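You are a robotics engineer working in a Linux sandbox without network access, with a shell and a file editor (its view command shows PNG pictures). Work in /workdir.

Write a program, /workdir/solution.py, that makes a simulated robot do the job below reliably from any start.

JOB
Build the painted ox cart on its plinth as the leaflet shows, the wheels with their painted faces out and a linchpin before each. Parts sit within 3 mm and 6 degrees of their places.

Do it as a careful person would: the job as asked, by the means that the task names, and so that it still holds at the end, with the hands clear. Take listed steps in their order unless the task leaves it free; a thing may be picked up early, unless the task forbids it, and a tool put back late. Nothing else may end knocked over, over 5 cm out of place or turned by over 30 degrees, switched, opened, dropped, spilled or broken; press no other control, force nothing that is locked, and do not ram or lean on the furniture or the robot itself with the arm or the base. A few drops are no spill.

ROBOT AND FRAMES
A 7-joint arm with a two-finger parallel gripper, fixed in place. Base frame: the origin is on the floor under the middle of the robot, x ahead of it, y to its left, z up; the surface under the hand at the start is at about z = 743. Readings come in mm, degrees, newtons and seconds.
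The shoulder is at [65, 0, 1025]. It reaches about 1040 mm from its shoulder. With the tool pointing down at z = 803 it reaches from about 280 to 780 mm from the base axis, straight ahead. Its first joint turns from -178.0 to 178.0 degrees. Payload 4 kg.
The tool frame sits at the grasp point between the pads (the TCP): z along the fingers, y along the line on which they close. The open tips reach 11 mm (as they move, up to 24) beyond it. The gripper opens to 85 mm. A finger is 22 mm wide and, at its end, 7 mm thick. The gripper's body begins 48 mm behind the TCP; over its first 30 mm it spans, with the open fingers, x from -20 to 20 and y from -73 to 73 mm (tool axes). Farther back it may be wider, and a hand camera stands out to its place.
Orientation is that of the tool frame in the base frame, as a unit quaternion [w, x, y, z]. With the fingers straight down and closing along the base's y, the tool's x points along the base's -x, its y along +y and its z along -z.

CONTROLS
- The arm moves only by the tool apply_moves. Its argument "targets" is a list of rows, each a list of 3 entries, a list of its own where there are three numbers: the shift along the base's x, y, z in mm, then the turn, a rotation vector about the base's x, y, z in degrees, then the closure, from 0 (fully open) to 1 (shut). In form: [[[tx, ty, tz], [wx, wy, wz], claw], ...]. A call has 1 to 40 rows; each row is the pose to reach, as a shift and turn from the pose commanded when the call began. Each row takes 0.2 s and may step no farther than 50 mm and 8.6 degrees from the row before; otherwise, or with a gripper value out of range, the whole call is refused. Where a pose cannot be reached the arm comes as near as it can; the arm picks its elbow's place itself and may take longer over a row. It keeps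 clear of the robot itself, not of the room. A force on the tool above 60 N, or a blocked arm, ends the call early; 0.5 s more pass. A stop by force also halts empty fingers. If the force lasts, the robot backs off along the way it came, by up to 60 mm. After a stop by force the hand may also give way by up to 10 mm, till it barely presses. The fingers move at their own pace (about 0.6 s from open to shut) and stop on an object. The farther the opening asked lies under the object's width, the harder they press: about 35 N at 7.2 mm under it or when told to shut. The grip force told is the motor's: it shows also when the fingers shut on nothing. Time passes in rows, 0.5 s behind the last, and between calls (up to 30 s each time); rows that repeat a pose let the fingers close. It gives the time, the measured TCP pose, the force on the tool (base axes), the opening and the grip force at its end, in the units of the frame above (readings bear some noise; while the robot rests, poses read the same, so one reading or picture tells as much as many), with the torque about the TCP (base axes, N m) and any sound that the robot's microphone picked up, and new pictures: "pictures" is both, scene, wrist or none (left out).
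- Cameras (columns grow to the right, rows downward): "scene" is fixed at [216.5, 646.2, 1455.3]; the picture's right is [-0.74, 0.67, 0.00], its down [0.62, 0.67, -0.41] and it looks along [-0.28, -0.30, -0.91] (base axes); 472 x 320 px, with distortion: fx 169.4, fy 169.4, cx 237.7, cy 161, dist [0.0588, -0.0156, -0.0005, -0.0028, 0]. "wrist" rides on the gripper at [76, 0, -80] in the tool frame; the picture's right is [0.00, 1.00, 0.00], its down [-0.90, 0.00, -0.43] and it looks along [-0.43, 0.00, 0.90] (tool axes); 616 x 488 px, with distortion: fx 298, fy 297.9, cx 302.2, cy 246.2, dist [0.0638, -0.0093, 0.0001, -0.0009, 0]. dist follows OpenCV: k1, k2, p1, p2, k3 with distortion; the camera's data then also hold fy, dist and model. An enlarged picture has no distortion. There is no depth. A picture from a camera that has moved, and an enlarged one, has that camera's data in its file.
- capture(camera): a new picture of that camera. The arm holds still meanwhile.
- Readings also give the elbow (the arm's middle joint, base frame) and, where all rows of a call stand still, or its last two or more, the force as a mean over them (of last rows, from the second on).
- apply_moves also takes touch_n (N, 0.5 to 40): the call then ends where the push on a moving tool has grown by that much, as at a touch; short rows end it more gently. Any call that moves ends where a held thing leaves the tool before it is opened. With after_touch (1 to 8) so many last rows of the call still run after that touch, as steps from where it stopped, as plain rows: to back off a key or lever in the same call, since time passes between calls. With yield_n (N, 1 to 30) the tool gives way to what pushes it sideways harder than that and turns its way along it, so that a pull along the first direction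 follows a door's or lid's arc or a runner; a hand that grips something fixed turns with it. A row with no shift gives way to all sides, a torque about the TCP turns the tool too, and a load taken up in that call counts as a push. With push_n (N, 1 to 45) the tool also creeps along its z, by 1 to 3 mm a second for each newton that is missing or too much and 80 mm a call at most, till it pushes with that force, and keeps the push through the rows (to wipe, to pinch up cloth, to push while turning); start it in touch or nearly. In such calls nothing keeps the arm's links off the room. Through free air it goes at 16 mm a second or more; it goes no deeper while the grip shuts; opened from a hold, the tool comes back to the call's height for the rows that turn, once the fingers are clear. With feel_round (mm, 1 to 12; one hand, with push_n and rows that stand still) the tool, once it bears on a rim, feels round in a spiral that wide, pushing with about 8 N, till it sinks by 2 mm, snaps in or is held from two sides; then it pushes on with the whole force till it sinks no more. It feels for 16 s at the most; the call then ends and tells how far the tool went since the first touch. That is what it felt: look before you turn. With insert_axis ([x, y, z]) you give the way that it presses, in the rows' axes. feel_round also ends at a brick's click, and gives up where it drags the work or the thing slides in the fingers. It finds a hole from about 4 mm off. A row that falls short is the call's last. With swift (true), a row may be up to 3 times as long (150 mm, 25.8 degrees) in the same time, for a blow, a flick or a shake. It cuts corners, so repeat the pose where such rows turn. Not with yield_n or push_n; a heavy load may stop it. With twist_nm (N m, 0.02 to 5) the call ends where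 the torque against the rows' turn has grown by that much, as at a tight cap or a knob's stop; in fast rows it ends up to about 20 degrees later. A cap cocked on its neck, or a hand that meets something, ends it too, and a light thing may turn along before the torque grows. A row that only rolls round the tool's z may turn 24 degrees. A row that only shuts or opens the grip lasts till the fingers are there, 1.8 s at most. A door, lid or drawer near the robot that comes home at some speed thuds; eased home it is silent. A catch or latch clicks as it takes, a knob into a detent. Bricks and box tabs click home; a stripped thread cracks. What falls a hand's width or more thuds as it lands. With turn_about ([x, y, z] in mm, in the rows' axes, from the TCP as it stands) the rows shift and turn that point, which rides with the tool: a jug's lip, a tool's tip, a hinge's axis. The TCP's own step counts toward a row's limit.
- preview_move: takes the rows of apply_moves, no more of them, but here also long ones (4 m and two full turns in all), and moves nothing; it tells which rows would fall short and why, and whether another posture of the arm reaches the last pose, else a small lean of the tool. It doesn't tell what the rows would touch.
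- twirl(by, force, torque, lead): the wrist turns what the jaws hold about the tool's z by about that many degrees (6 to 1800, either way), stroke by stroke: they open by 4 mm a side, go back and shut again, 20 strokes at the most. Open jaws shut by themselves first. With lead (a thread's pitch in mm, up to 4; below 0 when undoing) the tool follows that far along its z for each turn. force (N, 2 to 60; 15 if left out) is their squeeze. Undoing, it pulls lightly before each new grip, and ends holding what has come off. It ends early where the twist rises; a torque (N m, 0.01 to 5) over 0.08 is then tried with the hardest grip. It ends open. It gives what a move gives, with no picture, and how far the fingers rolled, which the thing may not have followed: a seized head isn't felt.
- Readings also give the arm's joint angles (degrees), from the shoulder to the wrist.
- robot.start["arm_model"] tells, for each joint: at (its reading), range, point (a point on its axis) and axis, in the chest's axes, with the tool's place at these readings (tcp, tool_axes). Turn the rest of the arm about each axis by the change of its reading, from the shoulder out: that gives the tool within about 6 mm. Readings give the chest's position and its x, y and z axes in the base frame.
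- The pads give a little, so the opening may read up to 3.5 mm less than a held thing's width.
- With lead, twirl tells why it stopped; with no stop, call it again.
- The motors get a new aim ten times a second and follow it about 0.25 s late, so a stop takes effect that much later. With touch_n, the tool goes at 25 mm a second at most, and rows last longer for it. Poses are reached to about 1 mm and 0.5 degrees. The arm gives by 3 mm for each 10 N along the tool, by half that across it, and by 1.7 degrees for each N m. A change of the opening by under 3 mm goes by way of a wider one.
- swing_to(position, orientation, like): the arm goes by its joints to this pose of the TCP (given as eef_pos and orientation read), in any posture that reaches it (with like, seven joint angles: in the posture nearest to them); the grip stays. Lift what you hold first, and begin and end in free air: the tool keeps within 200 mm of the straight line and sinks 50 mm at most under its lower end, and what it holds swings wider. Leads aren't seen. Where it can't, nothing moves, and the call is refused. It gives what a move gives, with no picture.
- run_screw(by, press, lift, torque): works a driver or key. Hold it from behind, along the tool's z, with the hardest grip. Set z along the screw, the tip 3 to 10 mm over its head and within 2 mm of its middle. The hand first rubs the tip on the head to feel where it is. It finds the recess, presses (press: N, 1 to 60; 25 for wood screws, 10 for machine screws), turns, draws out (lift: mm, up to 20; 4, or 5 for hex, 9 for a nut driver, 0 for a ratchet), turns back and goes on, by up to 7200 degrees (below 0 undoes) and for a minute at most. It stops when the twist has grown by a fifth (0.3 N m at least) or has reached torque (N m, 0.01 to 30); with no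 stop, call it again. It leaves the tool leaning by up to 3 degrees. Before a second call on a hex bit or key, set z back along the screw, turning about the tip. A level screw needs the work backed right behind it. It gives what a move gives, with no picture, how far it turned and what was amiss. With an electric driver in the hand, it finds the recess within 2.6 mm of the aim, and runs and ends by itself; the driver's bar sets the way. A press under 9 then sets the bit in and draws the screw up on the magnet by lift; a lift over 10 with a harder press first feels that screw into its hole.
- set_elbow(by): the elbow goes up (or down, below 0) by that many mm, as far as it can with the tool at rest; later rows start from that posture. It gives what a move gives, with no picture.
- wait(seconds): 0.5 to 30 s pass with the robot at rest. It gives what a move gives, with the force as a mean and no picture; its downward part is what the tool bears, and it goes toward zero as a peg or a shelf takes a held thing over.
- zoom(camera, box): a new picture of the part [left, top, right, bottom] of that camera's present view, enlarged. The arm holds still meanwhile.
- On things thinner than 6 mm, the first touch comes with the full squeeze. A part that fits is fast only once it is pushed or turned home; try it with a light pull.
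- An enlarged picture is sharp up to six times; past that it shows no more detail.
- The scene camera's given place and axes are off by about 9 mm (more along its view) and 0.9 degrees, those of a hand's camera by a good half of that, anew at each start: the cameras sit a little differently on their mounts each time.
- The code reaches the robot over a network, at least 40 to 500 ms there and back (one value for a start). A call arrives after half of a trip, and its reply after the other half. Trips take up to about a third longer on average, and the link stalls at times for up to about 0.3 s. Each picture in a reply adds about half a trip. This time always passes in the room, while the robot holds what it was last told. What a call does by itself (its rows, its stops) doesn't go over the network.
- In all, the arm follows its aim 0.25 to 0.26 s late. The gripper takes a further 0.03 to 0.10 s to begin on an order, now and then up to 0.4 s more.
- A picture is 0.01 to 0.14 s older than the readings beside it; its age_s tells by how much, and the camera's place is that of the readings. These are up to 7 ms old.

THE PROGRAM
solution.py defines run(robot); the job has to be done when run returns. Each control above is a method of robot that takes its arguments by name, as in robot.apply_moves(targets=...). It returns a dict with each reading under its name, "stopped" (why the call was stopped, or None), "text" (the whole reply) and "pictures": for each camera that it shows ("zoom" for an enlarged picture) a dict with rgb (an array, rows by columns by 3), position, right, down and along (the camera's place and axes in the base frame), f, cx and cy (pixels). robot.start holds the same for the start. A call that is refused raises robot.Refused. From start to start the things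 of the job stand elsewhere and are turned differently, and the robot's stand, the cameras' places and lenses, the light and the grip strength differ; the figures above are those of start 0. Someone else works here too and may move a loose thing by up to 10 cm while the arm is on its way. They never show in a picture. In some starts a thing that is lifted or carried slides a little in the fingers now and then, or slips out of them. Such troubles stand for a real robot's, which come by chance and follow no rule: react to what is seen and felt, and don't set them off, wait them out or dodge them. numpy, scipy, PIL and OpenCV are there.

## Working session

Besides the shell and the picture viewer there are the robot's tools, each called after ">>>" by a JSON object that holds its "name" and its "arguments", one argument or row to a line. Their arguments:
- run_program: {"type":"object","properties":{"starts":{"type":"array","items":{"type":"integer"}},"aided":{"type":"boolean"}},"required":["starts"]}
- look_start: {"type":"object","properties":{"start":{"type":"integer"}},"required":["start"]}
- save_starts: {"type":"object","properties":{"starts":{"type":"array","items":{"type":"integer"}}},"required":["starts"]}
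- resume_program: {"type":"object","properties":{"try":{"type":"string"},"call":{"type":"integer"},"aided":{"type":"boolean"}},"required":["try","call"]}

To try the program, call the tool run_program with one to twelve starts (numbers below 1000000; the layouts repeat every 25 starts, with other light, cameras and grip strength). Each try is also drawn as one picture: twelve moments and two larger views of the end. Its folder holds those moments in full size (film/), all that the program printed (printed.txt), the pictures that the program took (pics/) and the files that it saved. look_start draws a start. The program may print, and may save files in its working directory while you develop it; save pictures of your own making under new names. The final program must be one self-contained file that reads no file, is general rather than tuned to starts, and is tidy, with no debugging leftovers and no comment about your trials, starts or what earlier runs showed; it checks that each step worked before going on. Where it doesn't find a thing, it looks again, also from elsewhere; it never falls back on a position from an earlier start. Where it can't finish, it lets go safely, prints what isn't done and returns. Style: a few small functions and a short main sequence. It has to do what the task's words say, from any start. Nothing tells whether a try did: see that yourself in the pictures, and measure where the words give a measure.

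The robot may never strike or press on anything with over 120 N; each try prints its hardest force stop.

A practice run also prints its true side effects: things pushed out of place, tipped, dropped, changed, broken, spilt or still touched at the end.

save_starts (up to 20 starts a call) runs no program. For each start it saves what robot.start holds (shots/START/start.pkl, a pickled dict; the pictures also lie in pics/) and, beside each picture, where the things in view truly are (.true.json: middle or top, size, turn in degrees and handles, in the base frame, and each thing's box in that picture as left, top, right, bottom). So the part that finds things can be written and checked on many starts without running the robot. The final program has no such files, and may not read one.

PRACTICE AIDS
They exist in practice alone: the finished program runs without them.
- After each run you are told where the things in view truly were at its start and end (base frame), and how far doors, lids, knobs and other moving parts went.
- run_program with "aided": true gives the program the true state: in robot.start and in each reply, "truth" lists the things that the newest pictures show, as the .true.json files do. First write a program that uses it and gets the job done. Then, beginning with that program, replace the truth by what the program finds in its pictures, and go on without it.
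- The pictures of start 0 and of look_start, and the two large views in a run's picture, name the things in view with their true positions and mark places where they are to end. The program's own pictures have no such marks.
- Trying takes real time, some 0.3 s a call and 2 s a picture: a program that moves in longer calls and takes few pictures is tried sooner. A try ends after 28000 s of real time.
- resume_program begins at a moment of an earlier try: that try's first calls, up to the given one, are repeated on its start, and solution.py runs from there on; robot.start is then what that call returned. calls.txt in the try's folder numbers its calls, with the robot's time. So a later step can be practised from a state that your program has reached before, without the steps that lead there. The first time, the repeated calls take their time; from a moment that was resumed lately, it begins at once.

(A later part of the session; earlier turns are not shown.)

```bash
cd /workdir && cat src/30_vision* src/35_search*
```

```text
# ---------------------------------------------------------------- seeing

def tint(rgb):
    """Two measures of hue and a weak one of brightness, which shading changes little."""
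    total = rgb.sum(-1) + 30
    return np.stack([(rgb[..., 0] - rgb[..., 1]) / total, (rgb[..., 2] - rgb[..., 1]) / total,
                     0.1 * np.log(total)], -1)


TINTS = tint(np.array(list(PAINTS.values()), np.float32))


class Lens:
    """What is learnt about the wrist camera: its true place against the reported one, and its colour cast."""

    def __init__(self):
        self.mount, self.gains = np.eye(4), np.ones(3, np.float32)

    def balance(self, views):
        """Sets the gains so that the table has its known colour."""
        rgb = np.vstack([view.rgb[::4, ::4].reshape(-1, 3) for view in views])
        table = rgb[length(tint(rgb) - TINTS[PAINT["table"]]) < 0.08]
        self.gains = np.float32(PAINTS["table"] / np.median(table, axis=0))


class View:
    """A picture without distortion, with the things that ride with the camera and block its sight."""

    def __init__(self, picture, lens, riders=()):
        self.lens, self.riders = lens, list(riders)
        self.focal = np.array([picture["f"], picture.get("fy", picture["f"])])
        self.centre = np.array([picture["cx"], picture["cy"]])
        self.reported = pose_of(picture["position"], np.c_[picture["right"], picture["down"], picture["along"]])
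        self.rgb = np.ascontiguousarray(picture["rgb"]).astype(np.float32)
        self.size = np.array(self.rgb.shape[1::-1])
        if "dist" in picture:
            matrix, bend = np.r_[np.c_[np.diag(self.focal), self.centre], [[0, 0, 1]]], np.array(picture["dist"], float)
            plain = cv2.getOptimalNewCameraMatrix(matrix, bend, self.size.tolist(), 0)[0]
            self.rgb = cv2.undistort(self.rgb, matrix, bend, None, plain)
            self.focal, self.centre = plain.diagonal()[:2], plain[:2, 2]

    @property
    def pose(self):
        return self.reported @ self.lens.mount

    @cached_property
    def free(self):
        """A mask, at a quarter of the size, of where no rider blocks the sight."""
        pixels = np.mgrid[0:self.size[0]:4, 0:self.size[1]:4].T
        depth, _ = cast(self.riders, self.pose[:3, 3], self.rays(pixels.reshape(-1, 2)))
        return cv2.erode(np.isinf(depth).reshape(pixels.shape[:2]).astype(np.float32), np.ones((7, 7)))

    def project(self, points):
        local = put(inv(self.pose), points)
        return local[..., :2] / np.maximum(local[..., 2:], 1.0) * self.focal + self.centre

    def rays(self, pixels):
        return unit(np.c_[(pixels - self.centre) / self.focal, np.ones(len(pixels))]) @ self.pose[:3, :3].T

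    def shows(self, pixels, margin=2):
        return ((pixels > margin) & (pixels < self.size - 1 - margin)).all(-1)

    def colours(self, pixels):
        return cv2.remap(self.rgb, pixels.astype(np.float32), None, cv2.INTER_LINEAR,
                         borderMode=cv2.BORDER_REPLICATE) * self.lens.gains


def cast(things, origin, rays):
    """For rays from a point: the distance to the first thing met, and its paint."""
    depth, paint = np.full(len(rays), np.inf), np.full(len(rays), PAINT["table"])
    for thing in things:
        to_middle = thing.middle - origin
        near = np.flatnonzero(to_middle @ to_middle - (rays @ to_middle) ** 2 < thing.shape.radius ** 2)
        if len(near):
            reach, met = thing.shape.hit(put(inv(thing.pose), origin), rays[near] @ thing.pose[:3, :3])
            first = reach < depth[near]
            depth[near[first]], paint[near[first]] = reach[first], met[first]
    return depth, paint


def outline(thing, view, scene):
    """Visible points of a thing's outline, their outward directions in the picture, and the paints on both sides."""
    shape, eye = thing.shape, view.pose[:3, 3]
    sight = shape.points - put(inv(thing.pose), eye)
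    rim = np.flatnonzero((sight * shape.normal_a).sum(1) * (sight * shape.normal_b).sum(1) < 0)
    pixels = view.project(put(thing.pose, shape.points[rim]))
    rim, pixels = rim[view.shows(pixels, 4)], pixels[view.shows(pixels, 4)]
    spaced = np.unique(np.c_[pixels // 4, shape.edge_paints[rim]], axis=0, return_index=True)[1]
    rim, pixels = rim[spaced], pixels[spaced]
    points = shape.points[rim]
    normals = unit(view.project(put(thing.pose, points + 0.1 * shape.along[rim])) - pixels)[:, ::-1] * [1, -1]
    back = np.abs((sight[rim] * shape.normal_a[rim]).sum(1, keepdims=True)) * shape.normal_b[rim]
    back += np.abs((sight[rim] * shape.normal_b[rim]).sum(1, keepdims=True)) * shape.normal_a[rim]
    normals *= np.sign(((view.project(put(thing.pose, points + 0.1 * unit(back))) - pixels) * normals).sum(1))[:, None]
    scene = [thing] + [t for t in [*scene, *view.riders] if t is not thing]
    distance = length(sight[rim])
    ahead, _ = cast(scene, eye, view.rays(pixels + 0.05 * normals))
    behind, outer = cast(scene, eye, view.rays(pixels + 1.5 * normals))
    _, inner = cast(scene, eye, view.rays(pixels - 1.5 * normals))
    keep = (ahead > distance - 0.7) & (inner == shape.edge_paints[rim]) & (outer != PAINT["hand"])
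    keep &= (outer != inner) | (behind > distance + 8)
    return points[keep], normals[keep], inner[keep], outer[keep]


def match_edges(view, pixels, normals, inner, outer, span):
    """Looks along each normal for an edge between the expected paints; gives its offset and a weight."""
    steps = np.arange(-span - 3, span + 3.1, 0.5)
    line = pixels[:, None] + steps[:, None] * normals[:, None]
    rgb = sum(view.colours(line + k * normals[:, None, ::-1] * [1, -1]) for k in (-1, 0, 1)) / 3
    emphasis = np.where(inner[:, None, None] == PAINT["hole"], [0.2, 0.2, 1.3], 1.0)
    tints = tint(rgb) * emphasis
    inside, outside = (tints[:, :-10] + tints[:, 2:-8]) / 2, (tints[:, 8:-2] + tints[:, 10:]) / 2
    change = rgb[:, 7:-3] - rgb[:, 3:-7]
    strength = length(change - 0.6 * change.mean(-1, keepdims=True))
    own, expected = TINTS[inner][:, None] * emphasis, (TINTS[inner] - TINTS[outer])[:, None] * emphasis
    size = length(expected) + 0.02
    as_expected = np.clip(((inside - outside) * expected).sum(-1) / size ** 2, 0, 0.6) / 0.6
    leaves_own = np.clip((length(outside - own) - length(inside - own)) / 0.15, 0, 1)
    score = np.maximum(as_expected, 0.7 * leaves_own) + 0.3 * (inner == outer)[:, None]
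    score *= strength / (strength + 8) / (1 + (length(inside - own) / 0.2) ** 4)
    score *= 1 - 0.25 * (steps[5:-5] / span) ** 2
    before, here, after = strength[:, :-2], strength[:, 1:-1], strength[:, 2:]
    score = score[:, 1:-1] * ((here >= before) & (here > after))
    best = np.arange(len(pixels)), score.argmax(1)
    before, here, after = before[best], here[best], after[best]
    offset = steps[6:-6][best[1]] + np.clip(0.25 * (before - after) / (before - 2 * here + after - 1e-6), -0.5, 0.5)
    return offset, np.where(score[best] > 0.12, score[best], 0)


class Body:
    """Things that move as one in a fit. play is how far they may shift and turn along the axes of frame."""

    def __init__(self, things, play, frame=None):
        self.things, self.play = things, np.array(play, float)
        self.frame = motion(things[0].middle) if frame is None else frame
        self.moved, self.quality, self.seen = np.zeros(6), 0.0, 0

    def move(self, step):
        change = self.frame @ motion(step[:3], step[3:]) @ inv(self.frame)
        self.moved += step
        for thing in self.things:
            thing.pose = change @ thing.pose


def edge_terms(body, view, scene, slack):
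    """For each outline point: its paint, its miss in pixels, its weight, and how body and camera change the miss."""
    parts = [(thing, *outline(thing, view, scene)) for thing in body.things]
    points = np.vstack([put(thing.pose, local) for thing, local, *_ in parts])
    if len(points) < 5:
        return np.zeros(0, int), np.zeros(0), np.zeros(0), np.zeros((0, 6)), np.zeros((0, 6))
    normals, inner, outer = (np.concatenate([part[i] for part in parts]) for i in (2, 3, 4))
    local = put(inv(view.pose), points)
    span = np.clip(round(slack * view.focal[0] / np.median(local[:, 2])), 2, 45)
    offset, weight = match_edges(view, view.project(points), normals, inner, outer, span)
    pull = normals * view.focal / local[:, 2:]
    pull = np.c_[pull, -(pull * local[:, :2]).sum(1) / local[:, 2]]
    in_frame = pull @ view.pose[:3, :3].T @ body.frame[:3, :3]
    lever = put(inv(body.frame), points)
    return (inner, offset, weight, np.c_[in_frame, np.radians(np.cross(lever, in_frame))],
            -np.c_[pull, np.radians(np.cross(local, pull))])


def fit(bodies, views, scene, slacks=(6, 3, 1.5, 0.7), mount_play=0.0):
    """Moves the bodies (and, given play, the camera on its mount) till their outlines lie on the pictures' edges.

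    Each slack is how far, in mm, one round looks for the edges. A body's quality is the share of its outline found.
    """
    play = np.concatenate([body.play for body in bodies] + [mount_play * np.array([5, 5, 5, 0.6, 0.6, 0.6])])
    lens, mount_moved = views[0].lens, np.zeros(6)
    for slack in slacks:
        paints, misses, weights, rows, owners, scales = [], [], [], [], [], []
        for (i, body), view in itertools.product(enumerate(bodies), views):
            paint, miss, weight, by_body, by_mount = edge_terms(body, view, scene, slack)
            row = np.zeros((len(miss), len(play)))
            row[:, 6 * i:6 * i + 6], row[:, -6:] = by_body, by_mount
            paints.append(paint), misses.append(miss), rows.append(row * play), owners.append(np.full(len(miss), i))
            weights.append(weight * min(1.0, 60 / (len(miss) + 1)))
            scales.append(length(by_body[:, :3]))
        paint, miss, weight, owner, scale = map(np.concatenate, (paints, misses, weights, owners, scales))
        rows = np.vstack(rows)
        moved = np.concatenate([body.moved for body in bodies] + [mount_moved]) / np.maximum(play, 1e-9)
        step = np.zeros(len(play))
        for share in (1, 0.7, 0.5, 0.35, 0.25, 0.2, 0.15, 0.15):
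            trust = weight / (1 + ((miss - rows @ step) / np.maximum(share * slack * scale, 0.7)) ** 2) ** 2
            step = np.linalg.solve(rows.T * trust @ rows + np.eye(len(play)), rows.T @ (trust * miss) - moved)
        found = (weight > 0) & (np.abs(miss - rows @ step) < np.maximum(1.2, 0.5 * scale))
        step *= play
        for i, body in enumerate(bodies):
            body.move(step[6 * i:6 * i + 6])
            body.seen = (owner == i).sum()
            counts, hits = (np.bincount(paint[owner == i], w, len(PAINTS)) for w in (None, found[owner == i]))
            body.quality = (hits / np.sqrt(counts + 4)).sum() / max((counts / np.sqrt(counts + 4)).sum(), 3)
        mount_moved += step[-6:]
        lens.mount = lens.mount @ motion(step[-6:-3], step[-3:])
    return bodies[0].quality


def resemblance(tints, paint):
    if paint == PAINT["motley"]:
        return 0.5 * (1 - resemblance(tints, PAINT["table"]))
    miss = tints - TINTS[paint]
    return np.exp(np.einsum("...i,...i", miss, miss) / -0.012)


def spread_out(points, count):
    """The indices of so many of the points, as far apart as can be."""
    chosen, gap = [], length(points - points.mean(0))
    for _ in range(count):
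        chosen.append(gap.argmax())
        gap = np.minimum(gap if len(chosen) > 1 else np.inf, length(points - points[chosen[-1]]))
    return chosen


def top_view(things):
    """For each paint, spots (x, y, height) that show from above of things on a table at z = 0, or around them."""
    corners = np.vstack([put(thing.pose, thing.shape.corners) for thing in things])
    first, last = corners.min(0)[:2] - 16, corners.max(0)[:2] + 16
    step = max(1.0, length(last - first) / 200)
    x, y = np.meshgrid(np.arange(first[0], last[0], step), np.arange(first[1], last[1], step))
    eye = np.r_[(first + last) / 2, 1e5]
    depth, paint = cast(things, eye, unit(np.c_[x.ravel(), y.ravel(), np.zeros(x.size)] - eye))
    spots = np.c_[x.ravel(), y.ravel(), 8 * np.round(np.nan_to_num(eye[2] - depth, neginf=0) / 8)]
    covered, low = np.isfinite(depth), spots[:, 2] < 130
    inset, gap, low_gap = (step * cv2.distanceTransform(np.uint8(mask).reshape(x.shape), cv2.DIST_L2, 3).ravel()
                           for mask in (covered, ~covered, ~(covered & low)))
    usable = (inset > min(4, inset.max() / 4)) & low | (gap > 8) & (low_gap < 13)
    by_paint = {one: spots[usable & (paint == one)] for one in set(paint[usable]) - {PAINT["hole"], PAINT["motley"]}}
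    return {one: own[spread_out(own[:, :2], int(min(np.sqrt(len(own)) * step, 50)) + 1)]
            for one, own in by_paint.items()}


def expectation(view, things):
    """Two maps at half the picture's size: how far off the known things are, and how well they explain its colours."""
    pixels = np.mgrid[0:view.size[0]:2, 0:view.size[1]:2].T
    coarse = pixels[::2, ::2]
    depth, paint = (cv2.resize(np.float32(one).reshape(coarse.shape[:2]), pixels.shape[1::-1], interpolation=0)
                    for one in cast(things, view.pose[:3, 3], view.rays(coarse.reshape(-1, 2))))
    tints, explained = tint(view.colours(pixels)), np.zeros_like(depth)
    for one in set(np.unique(paint).astype(int)) - {PAINT["table"]}:
        near = cv2.dilate(np.uint8(paint == one), np.ones((5, 5))) > 0
        explained[near] = np.maximum(explained[near], resemblance(tints[near], one))
    return np.minimum(depth, 1e4), explained


class Overview:
    """Maps of a square of the table: how well the pictures show a paint that is new there, at a height over a cell."""

    def __init__(self, views, centre, half, table, known):
        self.views, self.table, self.cell = views, table, max(2.0, half / 150)
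        self.expected = [expectation(view, known) for view in views]
        steps = np.arange(-half, half, self.cell)
        self.grid = np.stack(np.meshgrid(centre[0] + steps, centre[1] + steps, indexing="ij"), -1)
        self.size, self.border = len(steps), int(320 / self.cell)
        self.maps = {}

    def add_level(self, height, paints):
        points = np.dstack([self.grid, np.full((self.size, self.size), self.table + height)])
        likes, frees = [], []
        for view, maps in zip(self.views, self.expected):
            at = np.float32(view.project(points))
            depth, explained = (cv2.remap(one, at / 2, None, cv2.INTER_NEAREST) for one in maps)
            free = cv2.remap(view.free, at / 4, None, cv2.INTER_LINEAR)
            free[depth < length(points - view.pose[:3, 3]) - 30] = 0
            tints = tint(view.colours(at))
            bare = resemblance(tints, PAINT["table"])
            likes.append([free * np.maximum(bare, explained) if paint == PAINT["table"] else
                          free * np.maximum(resemblance(tints, paint) - explained, 0) * (1 - bare ** 2)
                          for paint in paints])
            frees.append(free)
        for paint, like in zip(paints, np.swapaxes(likes, 0, 1)):
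            like = like.max(0) if paint == PAINT["table"] else like.sum(0) / np.maximum(sum(frees), 1)
            self.maps[height, paint] = cv2.GaussianBlur(like + 0.1 * (1 - np.max(frees, 0)), (0, 0), 0.6)

    def scores(self, spots, yaws):
        """For each yaw: the mean, geometric over the paints, of the likeness at the spots when moved to each cell."""
        needed = {(height, paint) for paint, own in spots.items() for height in own[:, 2]}
        for level in {height for height, _ in needed - set(self.maps)}:
            self.add_level(level, [paint for height, paint in needed if height == level])
        padded = {key: np.pad(self.maps[key], self.border) for key in needed}
        total = np.zeros((len(yaws), self.size, self.size), np.float32)
        for (k, yaw), (paint, own) in itertools.product(enumerate(yaws), spots.items()):
            cells = np.int32(put(pose(rz=yaw), own) / self.cell + self.border + 0.5)
            summed = sum(padded[height, paint][i:i + self.size, j:j + self.size]
                         for (i, j, _), height in zip(cells, own[:, 2]))
            total[k] += np.log(summed / len(own) + 0.03) * len(own) ** 0.5
        return np.exp(total / sum(len(own) ** 0.5 for own in spots.values()))

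    def matches(self, things, others):
        """Free places for the things' common origin where the colours agree, the best first, each with its score."""
        yaws, near = np.arange(0, 360, 6), int(20 / self.cell)
        scores = self.scores(top_view(things), yaws)
        for other in others:
            cells = np.int32((put(other.pose, other.shape.corners)[:, :2] - self.grid[0, 0]) / self.cell)
            scores *= cv2.fillConvexPoly(np.ones_like(scores[0]), cv2.convexHull(cells[:, ::-1].copy()), 0)
        for _ in range(40):
            k, i, j = np.unravel_index(scores.argmax(), scores.shape)
            yield scores[k, i, j], pose(*self.grid[i, j], self.table, rz=yaws[k])
            scores[np.abs(wrap(yaws - yaws[k])) < 50, max(i - near, 0):i + near, max(j - near, 0):j + near] = 0


def search(kit, overview, others):
    """The best place on the table for a kit of (name, pose) among other things: its rating, and the things there."""
    found = []
    for score, place in overview.matches([Thing(*item) for item in kit], others):
        things = [Thing(name, place @ at) for name, at in kit]
        if len(found) == 8 or any(rating ** 2 > score for rating, _ in found):
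            break
        if clearance(things[0], others) > -4:
            quality = fit([Body(things, [10, 10, 0, 0, 0, 8])], overview.views, others + things, (12, 6, 3, 2))
            found.append((np.sqrt(quality * score) * (clearance(things[0], others) > -2), things))
    return max(found, key=lambda entry: entry[0], default=(0.0, []))


def plain_side(wheel, views, scene):
    """Above 0 if the pictures show plain wood on the wheel's plain face and paint on the other, below 0 if not."""
    ring = rod([(0, 24), (0, 36), (0, 47)], pose(ry=90))
    vote = 0.0
    for view, side in itertools.product(views, (-1, 1)):
        points, eye = put(wheel.pose, ring + [6 + 6.1 * side, 0, 0]), view.pose[:3, 3]
        facing, pixels = side * unit(eye - points) @ wheel.pose[:3, 0], view.project(points)
        depth, _ = cast([*scene, *view.riders], eye, unit(points - eye))
        seen = view.shows(pixels) & (facing > 0.2) & (depth > length(points - eye) - 2)
        if seen.sum() > 15:
            tints = tint(view.colours(pixels[None, seen])[0])
            even = (length(tints - np.median(tints, axis=0)) < 0.06).mean()
            vote -= side * (even - 0.7) * facing[seen].sum() / len(ring)
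    return vote
```

```bash
cd /workdir && cat src/37_locate* src/40_arm*
```

```text
SQUARE_TURNS = Rotation.create_group("O")
TUMBLING = [5, 5, 5, 10, 10, 10]


def table_area(view, bare):
    """A mask of the table in a map, at half the picture's size, of how much each pixel looks like it."""
    _, labels, stats, _ = cv2.connectedComponentsWithStats(cv2.erode(np.uint8(bare > 0.8), np.ones((5, 5))))
    inside = np.argwhere((labels > 0) & (stats[labels, cv2.CC_STAT_AREA] > 150))[:, ::-1]
    area = np.zeros(bare.shape, np.uint8)
    if len(inside):
        cv2.fillConvexPoly(area, cv2.convexHull(np.int32(inside)), 1)
    return cv2.dilate(area, np.ones((21, 21))) > 0


class Evidence:
    """For each paint and pixel of a picture: how much better that paint explains it than the known things do."""

    def __init__(self, view, known, table):
        pixels = np.mgrid[0:view.size[0]:2, 0:view.size[1]:2].T
        self.view, self.eye, tints = view, np.float32(view.pose[:3, 3]), tint(view.colours(pixels))
        depth, explained = expectation(view, known)
        drop = -view.rays(pixels.reshape(-1, 2))[:, 2].reshape(depth.shape)
        to_table = (self.eye[2] - table) / np.maximum(drop, 0.01)
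        bare = resemblance(tints, PAINT["table"])
        explained = np.maximum(np.maximum(explained, bare), 0.6 * (~table_area(view, bare) & (depth > to_table)))
        free = cv2.remap(view.free, np.float32(pixels / 4), None, cv2.INTER_LINEAR)
        self.depth = np.float32(np.minimum(depth, to_table))
        self.gains = np.float32([free * np.log((resemblance(tints, paint) + 0.08) / (explained + 0.08))
                                 for paint in PAINT.values()])

    def at(self, points, paints):
        """The gain of these paints at these points; none where they are hidden."""
        pixels = self.view.project(points)
        column, row = np.moveaxis(np.int32(np.clip(pixels / 2 + 0.5, 0, self.view.size // 2 - 1)), -1, 0)
        seen = self.view.shows(pixels) & (self.depth[row, column] > length(points - self.eye) - 8)
        return seen * self.gains[paints, row, column]


def support(shape, middles, turns, evidence, every=1):
    """How much the pictures speak for a shape at each of many poses."""
    points, normals, paints = (one[::every] for one in shape.skin)
    axes = np.float32(np.swapaxes(turns, 1, 2))
    points, normals = points @ axes + np.float32(middles[:, None]), normals @ axes
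    return sum((np.maximum(np.einsum("ijk,ijk->ij", normals, unit(one.eye - points)), 0)
                * one.at(points, paints)).mean(1) for one in evidence)


def first_guesses(shape, evidence, table, rng, count):
    """Poses that have some point of the shape where the pictures show its paint and nothing known explains it."""
    points, _, paints = shape.skin
    own, spots = rng.integers(len(points), size=(len(evidence), 60000)), []
    for one in evidence:
        pixels = rng.uniform(0, one.view.size - 1, (60000, 2))
        reach = one.depth[tuple(np.int32(pixels / 2).T[::-1])] - rng.exponential(25, 60000)
        spots.append(one.eye + one.view.rays(pixels) * reach[:, None])
    own, spots = own.ravel(), np.vstack(spots)
    merit = sum(one.at(spots, paints[own]) for one in evidence) + rng.gumbel(size=len(own)) * 0.7
    best = np.argsort(-merit * (spots[:, 2] > table))[:count]
    square = Rotation.from_rotvec(rng.uniform(0, 7, (count, 1)) * [0, 0, 1]) * SQUARE_TURNS[rng.integers(24, size=count)]
    turns = (Rotation.from_rotvec(rng.normal(size=(count, 3)) * rng.choice([0.02, 0.6], (count, 1))) * square)
    return spots[best] - turns.apply(points[own[best]]), turns.as_matrix()


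def climb(shape, middles, turns, evidence, table, rng, scales, every):
    """Nudges many poses at random by these scales in turn, and keeps each nudge that the pictures favour."""
    hull = shape.corners[ConvexHull(shape.corners).vertices] - shape.middle
    scores = np.full(len(middles), -np.inf)
    for scale in (0, *scales):
        nudge = rng.normal(size=(len(middles), 6)) * scale * (rng.random((len(middles), 6)) < 0.5)
        new_turns = turns @ Rotation.from_rotvec(nudge[:, 3:] / length(np.cross(np.eye(3), shape.high - shape.middle))
                                                 ).as_matrix()
        new_middles = middles + nudge[:, :3]
        new_middles[:, 2] = np.maximum(new_middles[:, 2], table - (new_turns[:, 2] @ hull.T).min(1))
        new_scores = support(shape, new_middles, new_turns, evidence, every)
        better = new_scores > scores
        middles[better], turns[better], scores[better] = new_middles[better], new_turns[better], new_scores[better]
    order = np.argsort(-scores)
    return middles[order], turns[order], scores[order]


def distinct(shape, middles, turns, count):
    """The first so many poses that differ from each other by some mm at least."""
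    marks, chosen = box(*zip(shape.low - shape.middle, shape.high - shape.middle)) @ np.swapaxes(turns, 1, 2), []
    marks += middles[:, None]
    for i in range(len(marks)):
        if len(chosen) < count and (length(marks[chosen] - marks[i]).max(1) > 10).all():
            chosen.append(i)
    return [pose_of(middles[i] - turns[i] @ shape.middle, turns[i]) for i in chosen]


def rolled_up(name, at):
    """The same pose, but that a round part is rolled about its axis to a set side up."""
    up = at[2, :3]
    rolls = {"wheel": pose(rx=heading([up[2], -up[1]])), "linchpin": pose(rz=heading(-up))}
    return at @ rolls.get(name, pose())


def laid_flat(name, at, table, within):
    """The nearest pose with one of a part's axes upright, and on the table if it is within so far of it."""
    part = Thing(name, rolled_up(name, at))
    k = np.abs(part.pose[2, :3]).argmax()
    axis = part.pose[:3, k] * np.sign(part.pose[2, k])
    turn = unit(np.cross(axis, [0, 0, 1])) * np.degrees(np.arccos(min(axis[2], 1)))
    part.pose = motion(turn=turn, about=part.middle) @ part.pose
    sink = table - lowest([part])
    return raised(part.pose, sink) if sink > -within else part.pose


def flips(shape):
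    """The square turns about a shape's middle after which it fills about the same box."""
    half = shape.high - shape.middle
    return [motion(turn=turn.as_rotvec(degrees=True), about=shape.middle) for turn in SQUARE_TURNS
            if np.abs(turn.apply(half)) @ unit(half) > 0.9 * shape.radius]


def likely_poses(shape, evidence, table, hints):
    """Some poses that the colours speak for, the best first, and how much they speak for that one."""
    rng, size = np.random.default_rng(len(evidence)), shape.radius ** 0.5
    middles, turns = first_guesses(shape, evidence, table, rng, 1500)
    middles, turns, _ = climb(shape, middles, turns, evidence, table, rng, [1.5 * size] * 12, 3)
    middles, turns, _ = climb(shape, middles[:300], turns[:300], evidence, table, rng, np.linspace(size, 2, 40), 2)
    poses = np.array([at @ flip for at in distinct(shape, middles, turns, 8) for flip in flips(shape)] + hints)
    middles, turns, scores = climb(shape, poses[:, :3] @ np.r_[shape.middle, 1], poses[:, :3, :3], evidence, table, rng,
                                   np.geomspace(0.6 * size, 1, 70), 1)
    return distinct(shape, middles, turns, 10), scores[0]


def locate(name, views, known, table, hints):
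    """Finds a part however it lies among known things, trying the hinted poses too: gives a rating and its pose."""
    shape, evidence = SHAPES[name], [Evidence(view, known, table) for view in views]
    starts, best_colour = likely_poses(shape, evidence, table, hints)

    def attempt(start, play, bonus):
        part = Thing(name, start)
        quality = fit([Body([part], play)], views, known, (6, 3, 1.5, 1))
        colour = support(shape, part.middle[None], part.pose[None, :3, :3], evidence)[0]
        share = np.clip(colour / max(best_colour, 0.03 * len(views)), 0.01, 1)
        return quality * share ** 0.5 + bonus, rolled_up(name, part.pose)

    found = sorted((attempt(start, TUMBLING, 0) for start in starts + hints), key=lambda entry: -entry[0])
    for flat in ([laid_flat(name, at, table, 4) for _, at in found[1:6]]
                 + [laid_flat(name, found[0][1] @ flip, table, 9) for flip in flips(shape)]):
        on_table = lowest([Thing(name, flat)]) < table + 0.1
        found.append(attempt(flat, [5, 5, 0 if on_table else 5, 0, 0, 10], 0.04 + 0.06 * on_table))
    return max(found, key=lambda entry: entry[0])


# ---------------------------------------------------------------- the arm

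class Setback(Exception):
    """A step did not go as planned."""


class Slip(Setback):
    """What was held has left the fingers."""


@lru_cache(4096)
def facing_down(yaw, pitch=0.0):
    """The tool's axes with its x toward yaw; a pitch swings the fingers toward that side."""
    return pose(rz=yaw) @ pose(rx=180) @ pose(ry=pitch)


class Arm:
    """The robot's controls in terms of poses, and a model of the arm with its elbow up."""

    def __init__(self, robot):
        self.robot, self.reading, self.closure = robot, robot.start, 0.0
        self.aim, model = self.pose, robot.start["arm_model"]
        points = np.array(model["point"])
        self.shoulder = np.r_[points[0, :2], points[1, 2]] + robot.start["chest position"]
        self.links = length(np.array([points[3] - points[1], points[5] - points[3], model["tcp"] - points[5]]))
        self.limits = np.array(model["range"], float) + [8, -8]
        self.limits[3] = 19, self.limits[3, 1] + 4

    @property
    def pose(self):
        turn = Rotation.from_quat(np.roll(self.reading["orientation"], -1))
        return pose_of(self.reading["eef_pos"], turn.as_matrix())

    @property
    def width(self):
        return self.reading["gripper_width"]

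    def joints(self, tool):
        upper, fore, hand = self.links
        wrist = tool[:3, 3] - hand * tool[:3, 2] - self.shoulder
        bend = np.arccos(np.clip((wrist @ wrist - upper ** 2 - fore ** 2) / (2 * upper * fore), -1, 1))
        lean = np.arctan2(length(wrist[:2]), wrist[2]) - np.arctan2(fore * np.sin(bend), upper + fore * np.cos(bend))
        rest = (pose(ry=np.degrees(lean + bend), rz=heading(wrist)).T @ tool)[:3, :3]
        roll = wrap(2 * heading(rest[:2, 2])) / 2
        rest = pose(rz=-roll)[:3, :3] @ rest
        return np.array([heading(wrist), np.degrees(lean), 0, np.degrees(bend), -roll,
                         heading(rest[[2, 0], 2]), wrap(heading(rest[1, [1, 0]] * [-1, 1]))])

    def tool_at(self, joints):
        at = pose(*self.shoulder)
        for roll, bend, link in zip(joints[0:6:2] * [1, -1, -1], joints[1::2], self.links):
            at = at @ pose(ry=bend, rz=roll) @ pose(z=link)
        return at @ pose(rz=180 - joints[6])

    def reaches(self, tool):
        joints, wrist = self.joints(tool), put(tool, [0, 0, -self.links[2]]) - self.shoulder
        return ((joints > self.limits[:, 0]) & (joints < self.limits[:, 1])).all() and length(wrist[:2]) > 200

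    def call(self, control, aim, **arguments):
        """Runs a control that is to end at the pose aim; tells why it stopped early, if it did."""
        self.reading = getattr(self.robot, control)(**arguments)
        stop, line = self.reading["stopped"], (aim - self.aim)[:3, 3]
        if stop and "row's line" in stop:
            aim = part_way(self.aim, aim, np.clip(line @ (self.pose - self.aim)[:3, 3] / (line @ line + 1e-9), 0, 1))
        elif stop or length((aim - self.pose)[:3, 3]) > 5 or length(turn_between(aim, self.pose)) > 2:
            aim = self.pose
        self.aim = aim
        if stop and "left the tool" in stop:
            raise Slip("a part slipped out of the fingers")
        return stop

    def follow(self, tools, **options):
        rows = [[(tool - self.aim)[:3, 3].tolist(), turn_between(self.aim, tool).tolist(), self.closure]
                for tool in tools]
        return self.call("apply_moves", tools[-1], targets=rows, **options)

    def move(self, tool, step=20.0, **options):
        """Goes straight to a pose in rows of about step mm; tells why it stopped early, if it did."""
        count = max(length((tool - self.aim)[:3, 3]) / step, length(turn_between(self.aim, tool)) / 5)
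        return self.follow(between(self.aim, tool, min(int(count) + 2, 41))[1:], **options) if count > 0.01 else None

    def go(self, *tools, step=20.0):
        """Goes straight from pose to pose through free air."""
        for tool in tools:
            if self.move(tool, step):
                raise Setback(f"a move was stopped: {self.reading['stopped']}")

    def probe(self, tool, step=3.0, force=4.0):
        """Goes slowly toward a pose; tells whether it touched something first."""
        return bool(self.move(tool, step, touch_n=force))

    def feel_for_hole(self, way):
        """Pushes lightly one way and feels round until what is held sinks in."""
        self.follow([self.aim] * 2, push_n=2.5, feel_round=3, insert_axis=way.tolist())

    def swing(self, tool):
        """Goes to a pose by the joints, in legs that stay near their chords; in rows where a swing is refused."""
        start, end = np.array(self.reading["joint angles"]), self.joints(tool)
        stops = np.linspace(start, end, int(length((end - start) * [1, 0.7, 0.7, 0.7, 0.6, 0.6, 0.4]) / 70) + 2)
        for first, last in zip(stops, stops[1:]):
            via = self.tool_at(last)
            turn = np.roll(Rotation.from_matrix(via[:3, :3]).as_quat(), 1)
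            try:
                self.call("swing_to", via, position=via[:3, 3].tolist(), orientation=turn.tolist(), like=last.tolist())
            except self.robot.Refused:
                path = [self.tool_at(joints) for joints in np.linspace(first, last, 40)]
                self.follow(path if length(last - first) > 60 else path[1::2])
            if self.reading["stopped"]:
                raise Setback(f"a swing was stopped: {self.reading['stopped']}")

    def grip(self, width):
        closure = float(np.clip(1 - width / 85, 0, 1))
        if closure != self.closure:
            self.closure = closure
            self.follow([self.aim] * 2)

    def shifted_to(self, tool, point):
        """The aim that, with no turn, brings a point of the tool's frame where it would be at a pose."""
        return pose_of(put(tool, point) - self.pose[:3, :3] @ point, self.aim[:3, :3])
```

```bash
cd /workdir && cat src/50_bench*
```

```text
# ---------------------------------------------------------------- the bench

TABLE = 743.5
CAMERA = pose_of([77, 0, -82], np.c_[[0, 1, 0], [-0.9023, 0, -0.431], [-0.431, 0, 0.9023]])
MAST = Thing("mast", pose())

# How far things may shift and turn in a fit.
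SLIDING = [5, 5, 0, 0, 0, 3]
SEATED = [0.5, 0.5, 0, 0, 0, 0.7]
SETTLING = [1.5, 1.5, 1.5, 1, 1, 2]
GRIPPED = [2, 0.4, 7, 0.7, 3, 0.7]
SKEWED = [3, 1.5, 7, 4, 4, 1.5]


def aimed(point, yaw, pitch, distance):
    """The tool's pose that has the camera look at a point from a distance."""
    camera = facing_down(yaw, pitch) @ CAMERA
    camera[:3, 3] = point - distance * camera[:3, 2]
    return camera @ inv(CAMERA)


class Held:
    """A part in the fingers: where it sat in the tool's frame when they shut, and how it has slid since."""

    def __init__(self, part, anchor, width, play):
        self.part, self.anchor, self.width, self.play = part, anchor, width, play
        self.at, self.slid, self.hints = anchor, np.zeros(6), [part.pose]

    def track(self, view, scene, guesses=()):
        """Fits the part to a picture, from where it was, from farther down and from other guesses of its slide."""
        tool, rider = view.riders[0].pose, view.riders[1]
        down = np.r_[unit(-tool[2, :3] * [1, 0, 1]), 0, 0, 0]

        def attempt(slid, handicap):
            rider.pose = tool @ self.anchor
            body = Body([rider], self.play, tool @ pose(z=tip_reach(self.width) - 6))
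            body.move(slid)
            return fit([body], [view], scene, (4, 2, 1, 0.7)) - handicap, body.moved, inv(tool) @ rider.pose

        results = [attempt(guess, 0) for guess in (self.slid, *guesses)]
        results += [attempt(self.slid + by * down, 0.04 + by / 200) for by in (5, 10, 15)]
        if max(quality for quality, *_ in results) < 0.5:
            jolts = [np.eye(6)[axis] * by for axis, sizes in ((0, (-7, 7)), (4, (-24, -12, 12, 24))) for by in sizes]
            results += [attempt(self.slid + jolt, 0.2) for jolt in jolts]
        quality, slid, at = max(results, key=lambda result: result[0])
        if quality > 0.3:
            self.slid, self.at = slid, at
        rider.pose = tool @ self.at


class Bench:
    """What is known of the things: they stand in groups that slide as one. The plinth's group is the cart."""

    def __init__(self, robot):
        self.arm, self.lens = Arm(robot), Lens()
        self.table, self.groups, self.area = TABLE, [], None
        self.held, self.doubted, self.drawn = None, {}, np.zeros(3)

    @property
    def things(self):
        return [thing for group in self.groups for thing in group]

    @property
    def cart(self):
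        return next(group for group in self.groups if group[0].name == "plinth")

    def group_of(self, thing):
        return next(group for group in self.groups if thing in group)

    def besides(self, things):
        return [thing for thing in self.things if thing not in things]

    def take_out(self, part):
        self.groups = [[thing for thing in group if thing is not part] for group in self.groups if group != [part]]

    def doubt(self, thing, hints=()):
        """Notes that a thing has to be found again; a part may have left its group, and may be at the hinted poses."""
        if thing.name in PARTS:
            self.take_out(thing)
            self.groups.append([thing])
        self.doubted[thing] = [thing.pose, *hints]

    def release(self, at):
        """Notes that the held part has left the hand, perhaps for this pose."""
        held, self.held = self.held, None
        held.part.pose = at
        self.doubt(held.part, held.hints)

    def free_spot(self):
        """A spot at a handy distance, among the places where things stood at the start, that is far from them now."""
        spots = np.mgrid[-200:900:20, -600:900:20].reshape(2, -1).T
        spots = spots[(spots @ self.area[:, :2].T + self.area[:, 2] < -60).all(1)]
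        taken = np.vstack([put(thing.pose, thing.shape.sparse)[:, :2] for thing in self.things])
        room = cKDTree(taken).query(spots)[0]
        far = np.abs(length(spots - self.arm.shoulder[:2]) - 520)
        return np.r_[spots[np.argmax(np.minimum(room, 180) - far ** 2 / 600)], self.table]

    def load(self, tool):
        """The hand and what it holds, with the tool at a pose."""
        hand = Thing("hand", tool, hand_shape(max(round(self.arm.width), 0)))
        return [hand, Thing(self.held.part.name, tool @ self.held.at)] if self.held else [hand]

    def look(self):
        reply = self.arm.robot.capture(camera="wrist")
        if self.held and reply.get("gripper_width", self.arm.width) < 1.2:
            raise Slip("the fingers are empty")
        return View(reply["pictures"]["wrist"], self.lens, self.load(self.arm.pose))

    # Moving about.

    @property
    def ceiling(self):
        """A height over everything on the table but the leaflet."""
        things = [thing for thing in self.things if thing.name != "leaflet"]
        return (highest(things) if things else TABLE + 150) + (70 if self.doubted else 20)

    def overhead(self, tool, height):
        """The pose above this one where nothing of the load is under a height, moved into reach if need be."""
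        tool = raised(tool, max(height - lowest(self.load(tool)), 0))
        outward = unit((tool[:3, 3] - self.arm.shoulder) * [1, 1, 0])
        shifted = (motion(outward * by) @ tool for size in range(0, 200, 10) for by in (-size, size))
        return next(filter(self.arm.reaches, shifted), tool)

    def way_up(self, tool, height):
        """Two poses that take the load over a height: straight up as far as the arm reaches, then the rest."""
        top = self.overhead(tool, height)
        straight = (raised(tool, by) for by in np.arange(top[2, 3] - tool[2, 3], 0, -10))
        return next(filter(self.arm.reaches, straight), tool), top

    def is_clear(self, tools, gap):
        return all(clearance(rider, [MAST, *self.things], gap) >= gap for tool in tools for rider in self.load(tool))

    def travel(self, goal):
        """Goes to a pose over the tops of the things on the table."""
        arm, ceiling = self.arm, self.ceiling
        for extra in (0, 20, 45, 80, 130, 200):
            (bend, up), (drop, over) = self.way_up(arm.aim, ceiling + extra), self.way_up(goal, ceiling + extra)
            swept = [arm.tool_at(joints) for joints in np.linspace(arm.joints(up), arm.joints(over), 14)]
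            if (min(lowest(self.load(tool)) for tool in swept) > ceiling - 5 and self.is_clear(swept[1:-1], 15)
                    and self.is_clear(between(bend, up, 4)[1:] + between(over, drop, 4) + between(drop, goal, 5), 2)):
                arm.go(bend, up)
                arm.swing(over)
                return arm.go(drop, goal)
        raise Setback("there is no clear way for the hand")

    def views_from(self, tools):
        views = []
        for tool in filter(self.arm.reaches, tools):
            try:
                self.travel(tool)
                views.append(self.look())
            except Slip:
                raise
            except Setback as setback:
                print(f"A view is left out: {setback}.")
        return views

    # Finding things.

    def wide_views(self, azimuths=(78, 50, 22, -6, -34), radius=560):
        spots = [put(pose(*self.arm.shoulder[:2], rz=azimuth), [radius, 0, TABLE]) for azimuth in azimuths]
        return self.views_from([aimed(spot, azimuth, 25.5, 490) for spot, azimuth in zip(spots, azimuths)])

    def close_views(self, point, yaws, pitch, distance):
        """Views of a point from some sides; the tool's pitch is changed where the arm would not reach."""
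        azimuth, tools = heading(point - self.arm.shoulder), []
        for yaw in yaws:
            stances = (aimed(point, azimuth + yaw * share, pitch + more, distance)
                       for share, more in itertools.product((1, 0.6), (0, 15, -15, 30, -30, 45)))
            tools += itertools.islice(filter(self.arm.reaches, stances), 1)
        return self.views_from(tools)

    def find_kits(self, views):
        """Places every kit anew; gives the names of those that were not seen."""
        self.groups, missing = [], []
        for kits in (KITS, SMALL_KITS):
            overview = Overview(views, (420, 150), 700, TABLE, self.things)
            for kit in kits:
                rating, things = search(kit, overview, self.things)
                if rating > 0.25:
                    self.groups.append(things)
                elif kit[0][0] != "tin":
                    missing.append(kit[0][0])
        return missing

    def calibrate(self, views, slacks):
        bodies = [Body(group, [5, 5, 1, 0, 0, 2]) for group in self.groups if group[0].name not in ("tin", "leaflet")]
        fit(bodies, views, self.things, slacks, mount_play=1.0)

    def survey(self):
        """Finds everything on the table, and learns how the camera sits on its mount."""
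        views = self.wide_views()
        self.lens.balance(views)
        self.find_kits(views)
        if any(group[0].name == "plinth" for group in self.groups):
            point = self.cart[0].middle - [0, 0, 27]
            views += self.close_views(point, (90, 0, -90), 0, 270) + self.close_views(point, (-90,), 45, 280)
        self.calibrate(views, (14, 8, 4, 2, 1))
        if self.find_kits(views):
            views += self.wide_views((-20, 8, 36, 64, 88), 450)
            if missing := self.find_kits(views):
                raise Setback(f"these were not found: {', '.join(missing)}")
        self.calibrate(views, (3, 1.5, 1))
        self.table = np.median([lowest(group) for group in self.groups if group[0].name in KINDS])
        self.area = ConvexHull(np.vstack([put(t.pose, t.shape.corners)[:, :2] for t in self.things])).equations
        for group in self.groups:
            self.settle(group, views)

    def settle(self, group, views):
        """Sets a group that was just found on the table's top, and a wheel in its rest the right way round."""
        sink = motion([0, 0, self.table - lowest(group)])
        for thing in group:
            thing.pose = sink @ thing.pose
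        if group[0].name == "wheel rest" and group[1:] and plain_side(group[1], views, self.things) < 0:
            group[1].pose = group[1].pose @ pose(12, rz=180)

    def find_group(self, group):
        """Searches for a group round its last place, then on the whole table."""
        kit, others = [(thing.name, inv(group[0].pose) @ thing.pose) for thing in group], self.besides(group)
        around, rating = np.r_[group[0].middle[:2], self.table], 0
        if views := self.close_views(around, (0, 50), 20, 400):
            rating, found = search(kit, Overview(views, around, 280, self.table, others), others)
        if rating < 0.4:
            views += self.wide_views()
            rating, found = search(kit, Overview(views, (420, 150), 700, self.table, others), others)
        if rating < 0.3:
            raise Setback(f"the {group[0].name} was not found")
        for thing, twin in zip(group, found):
            thing.pose = twin.pose
        self.settle(group, views)

    def find_part(self, part, hints):
        """Searches for a part round its last place, then more widely and from lower down, and checks it from near."""
        around, known, views = np.r_[part.middle[:2], self.table + 30], self.besides([part]), []
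        searches = [partial(self.close_views, around, (0, 75, -75), 10, 350), self.wide_views,
                    partial(self.close_views, around, (45, 135, -135, -45), -25, 380)]
        for more_views in searches:
            views += more_views()
            rating, part.pose = locate(part.name, views, known, self.table, hints) if views else (0, part.pose)
            if rating > 0.3 and (near := self.close_views(part.middle, (-85, 0, 85), -5, 250)):
                rating, part.pose = locate(part.name, near, known, self.table, [part.pose, *hints])
                if rating > 0.45:
                    return
            part.pose = hints[0]
        raise Setback(f"the {part.name} was not found")

    def clear_doubts(self):
        """Finds the doubted things again, the parts last."""
        for thing in sorted(self.doubted, key=lambda thing: thing.name in PARTS):
            print(f"Looking for the {thing.name}.")
            if thing.name in PARTS:
                self.find_part(thing, self.doubted[thing])
            else:
                self.find_group(self.group_of(thing))
            del self.doubted[thing]

    def track(self, group, views):
        """Fits a group to the pictures; tells whether the last of them has it there, or shows too little of it."""
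        trial = Body([Thing(thing.name, thing.pose) for thing in group], SLIDING)
        fit([trial], views[-1:], self.besides(group) + trial.things)
        if trial.quality < 0.35:
            return trial.seen < 20
        change = trial.things[0].pose @ inv(group[0].pose)
        if length(trial.moved[:2]) > 1.5:
            del views[:-1]
        for thing in group:
            thing.pose = change @ thing.pose
        if views[1:]:
            fit([Body(group, SLIDING)], views, self.things, (2, 1))
        return True

    def watch(self, thing, views):
        """Adds a picture to the views, and fits what is held and a thing with its group to it."""
        views.append(self.look())
        if self.held:
            self.held.track(views[-1], self.things)
        if thing:
            group = self.group_of(thing)
            if not self.track(group, views):
                self.doubt(group[0])
                raise Setback(f"the {group[0].name} is not where it was")
            if thing is not group[0]:
                body = Body([thing], SEATED)
                if fit([body], views[-2:], self.things, (1.5, 1, 0.7)) < 0.25 and body.seen > 30:
                    self.doubt(thing)
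                    raise Setback(f"the {thing.name} is not where it was")

    def check_around(self, thing, view):
        """Makes sure that the groups near a thing are still there."""
        for group in self.groups:
            if thing not in group and group[0].name != "leaflet" and clearance(thing, group, 150) < 150:
                trial = Body([Thing(one.name, one.pose) for one in group], SLIDING)
                if fit([trial], [view], self.besides(group) + trial.things) < 0.25 and trial.seen > 50:
                    self.doubt(group[0])
                    raise Setback(f"the {group[0].name} is not where it was")
```

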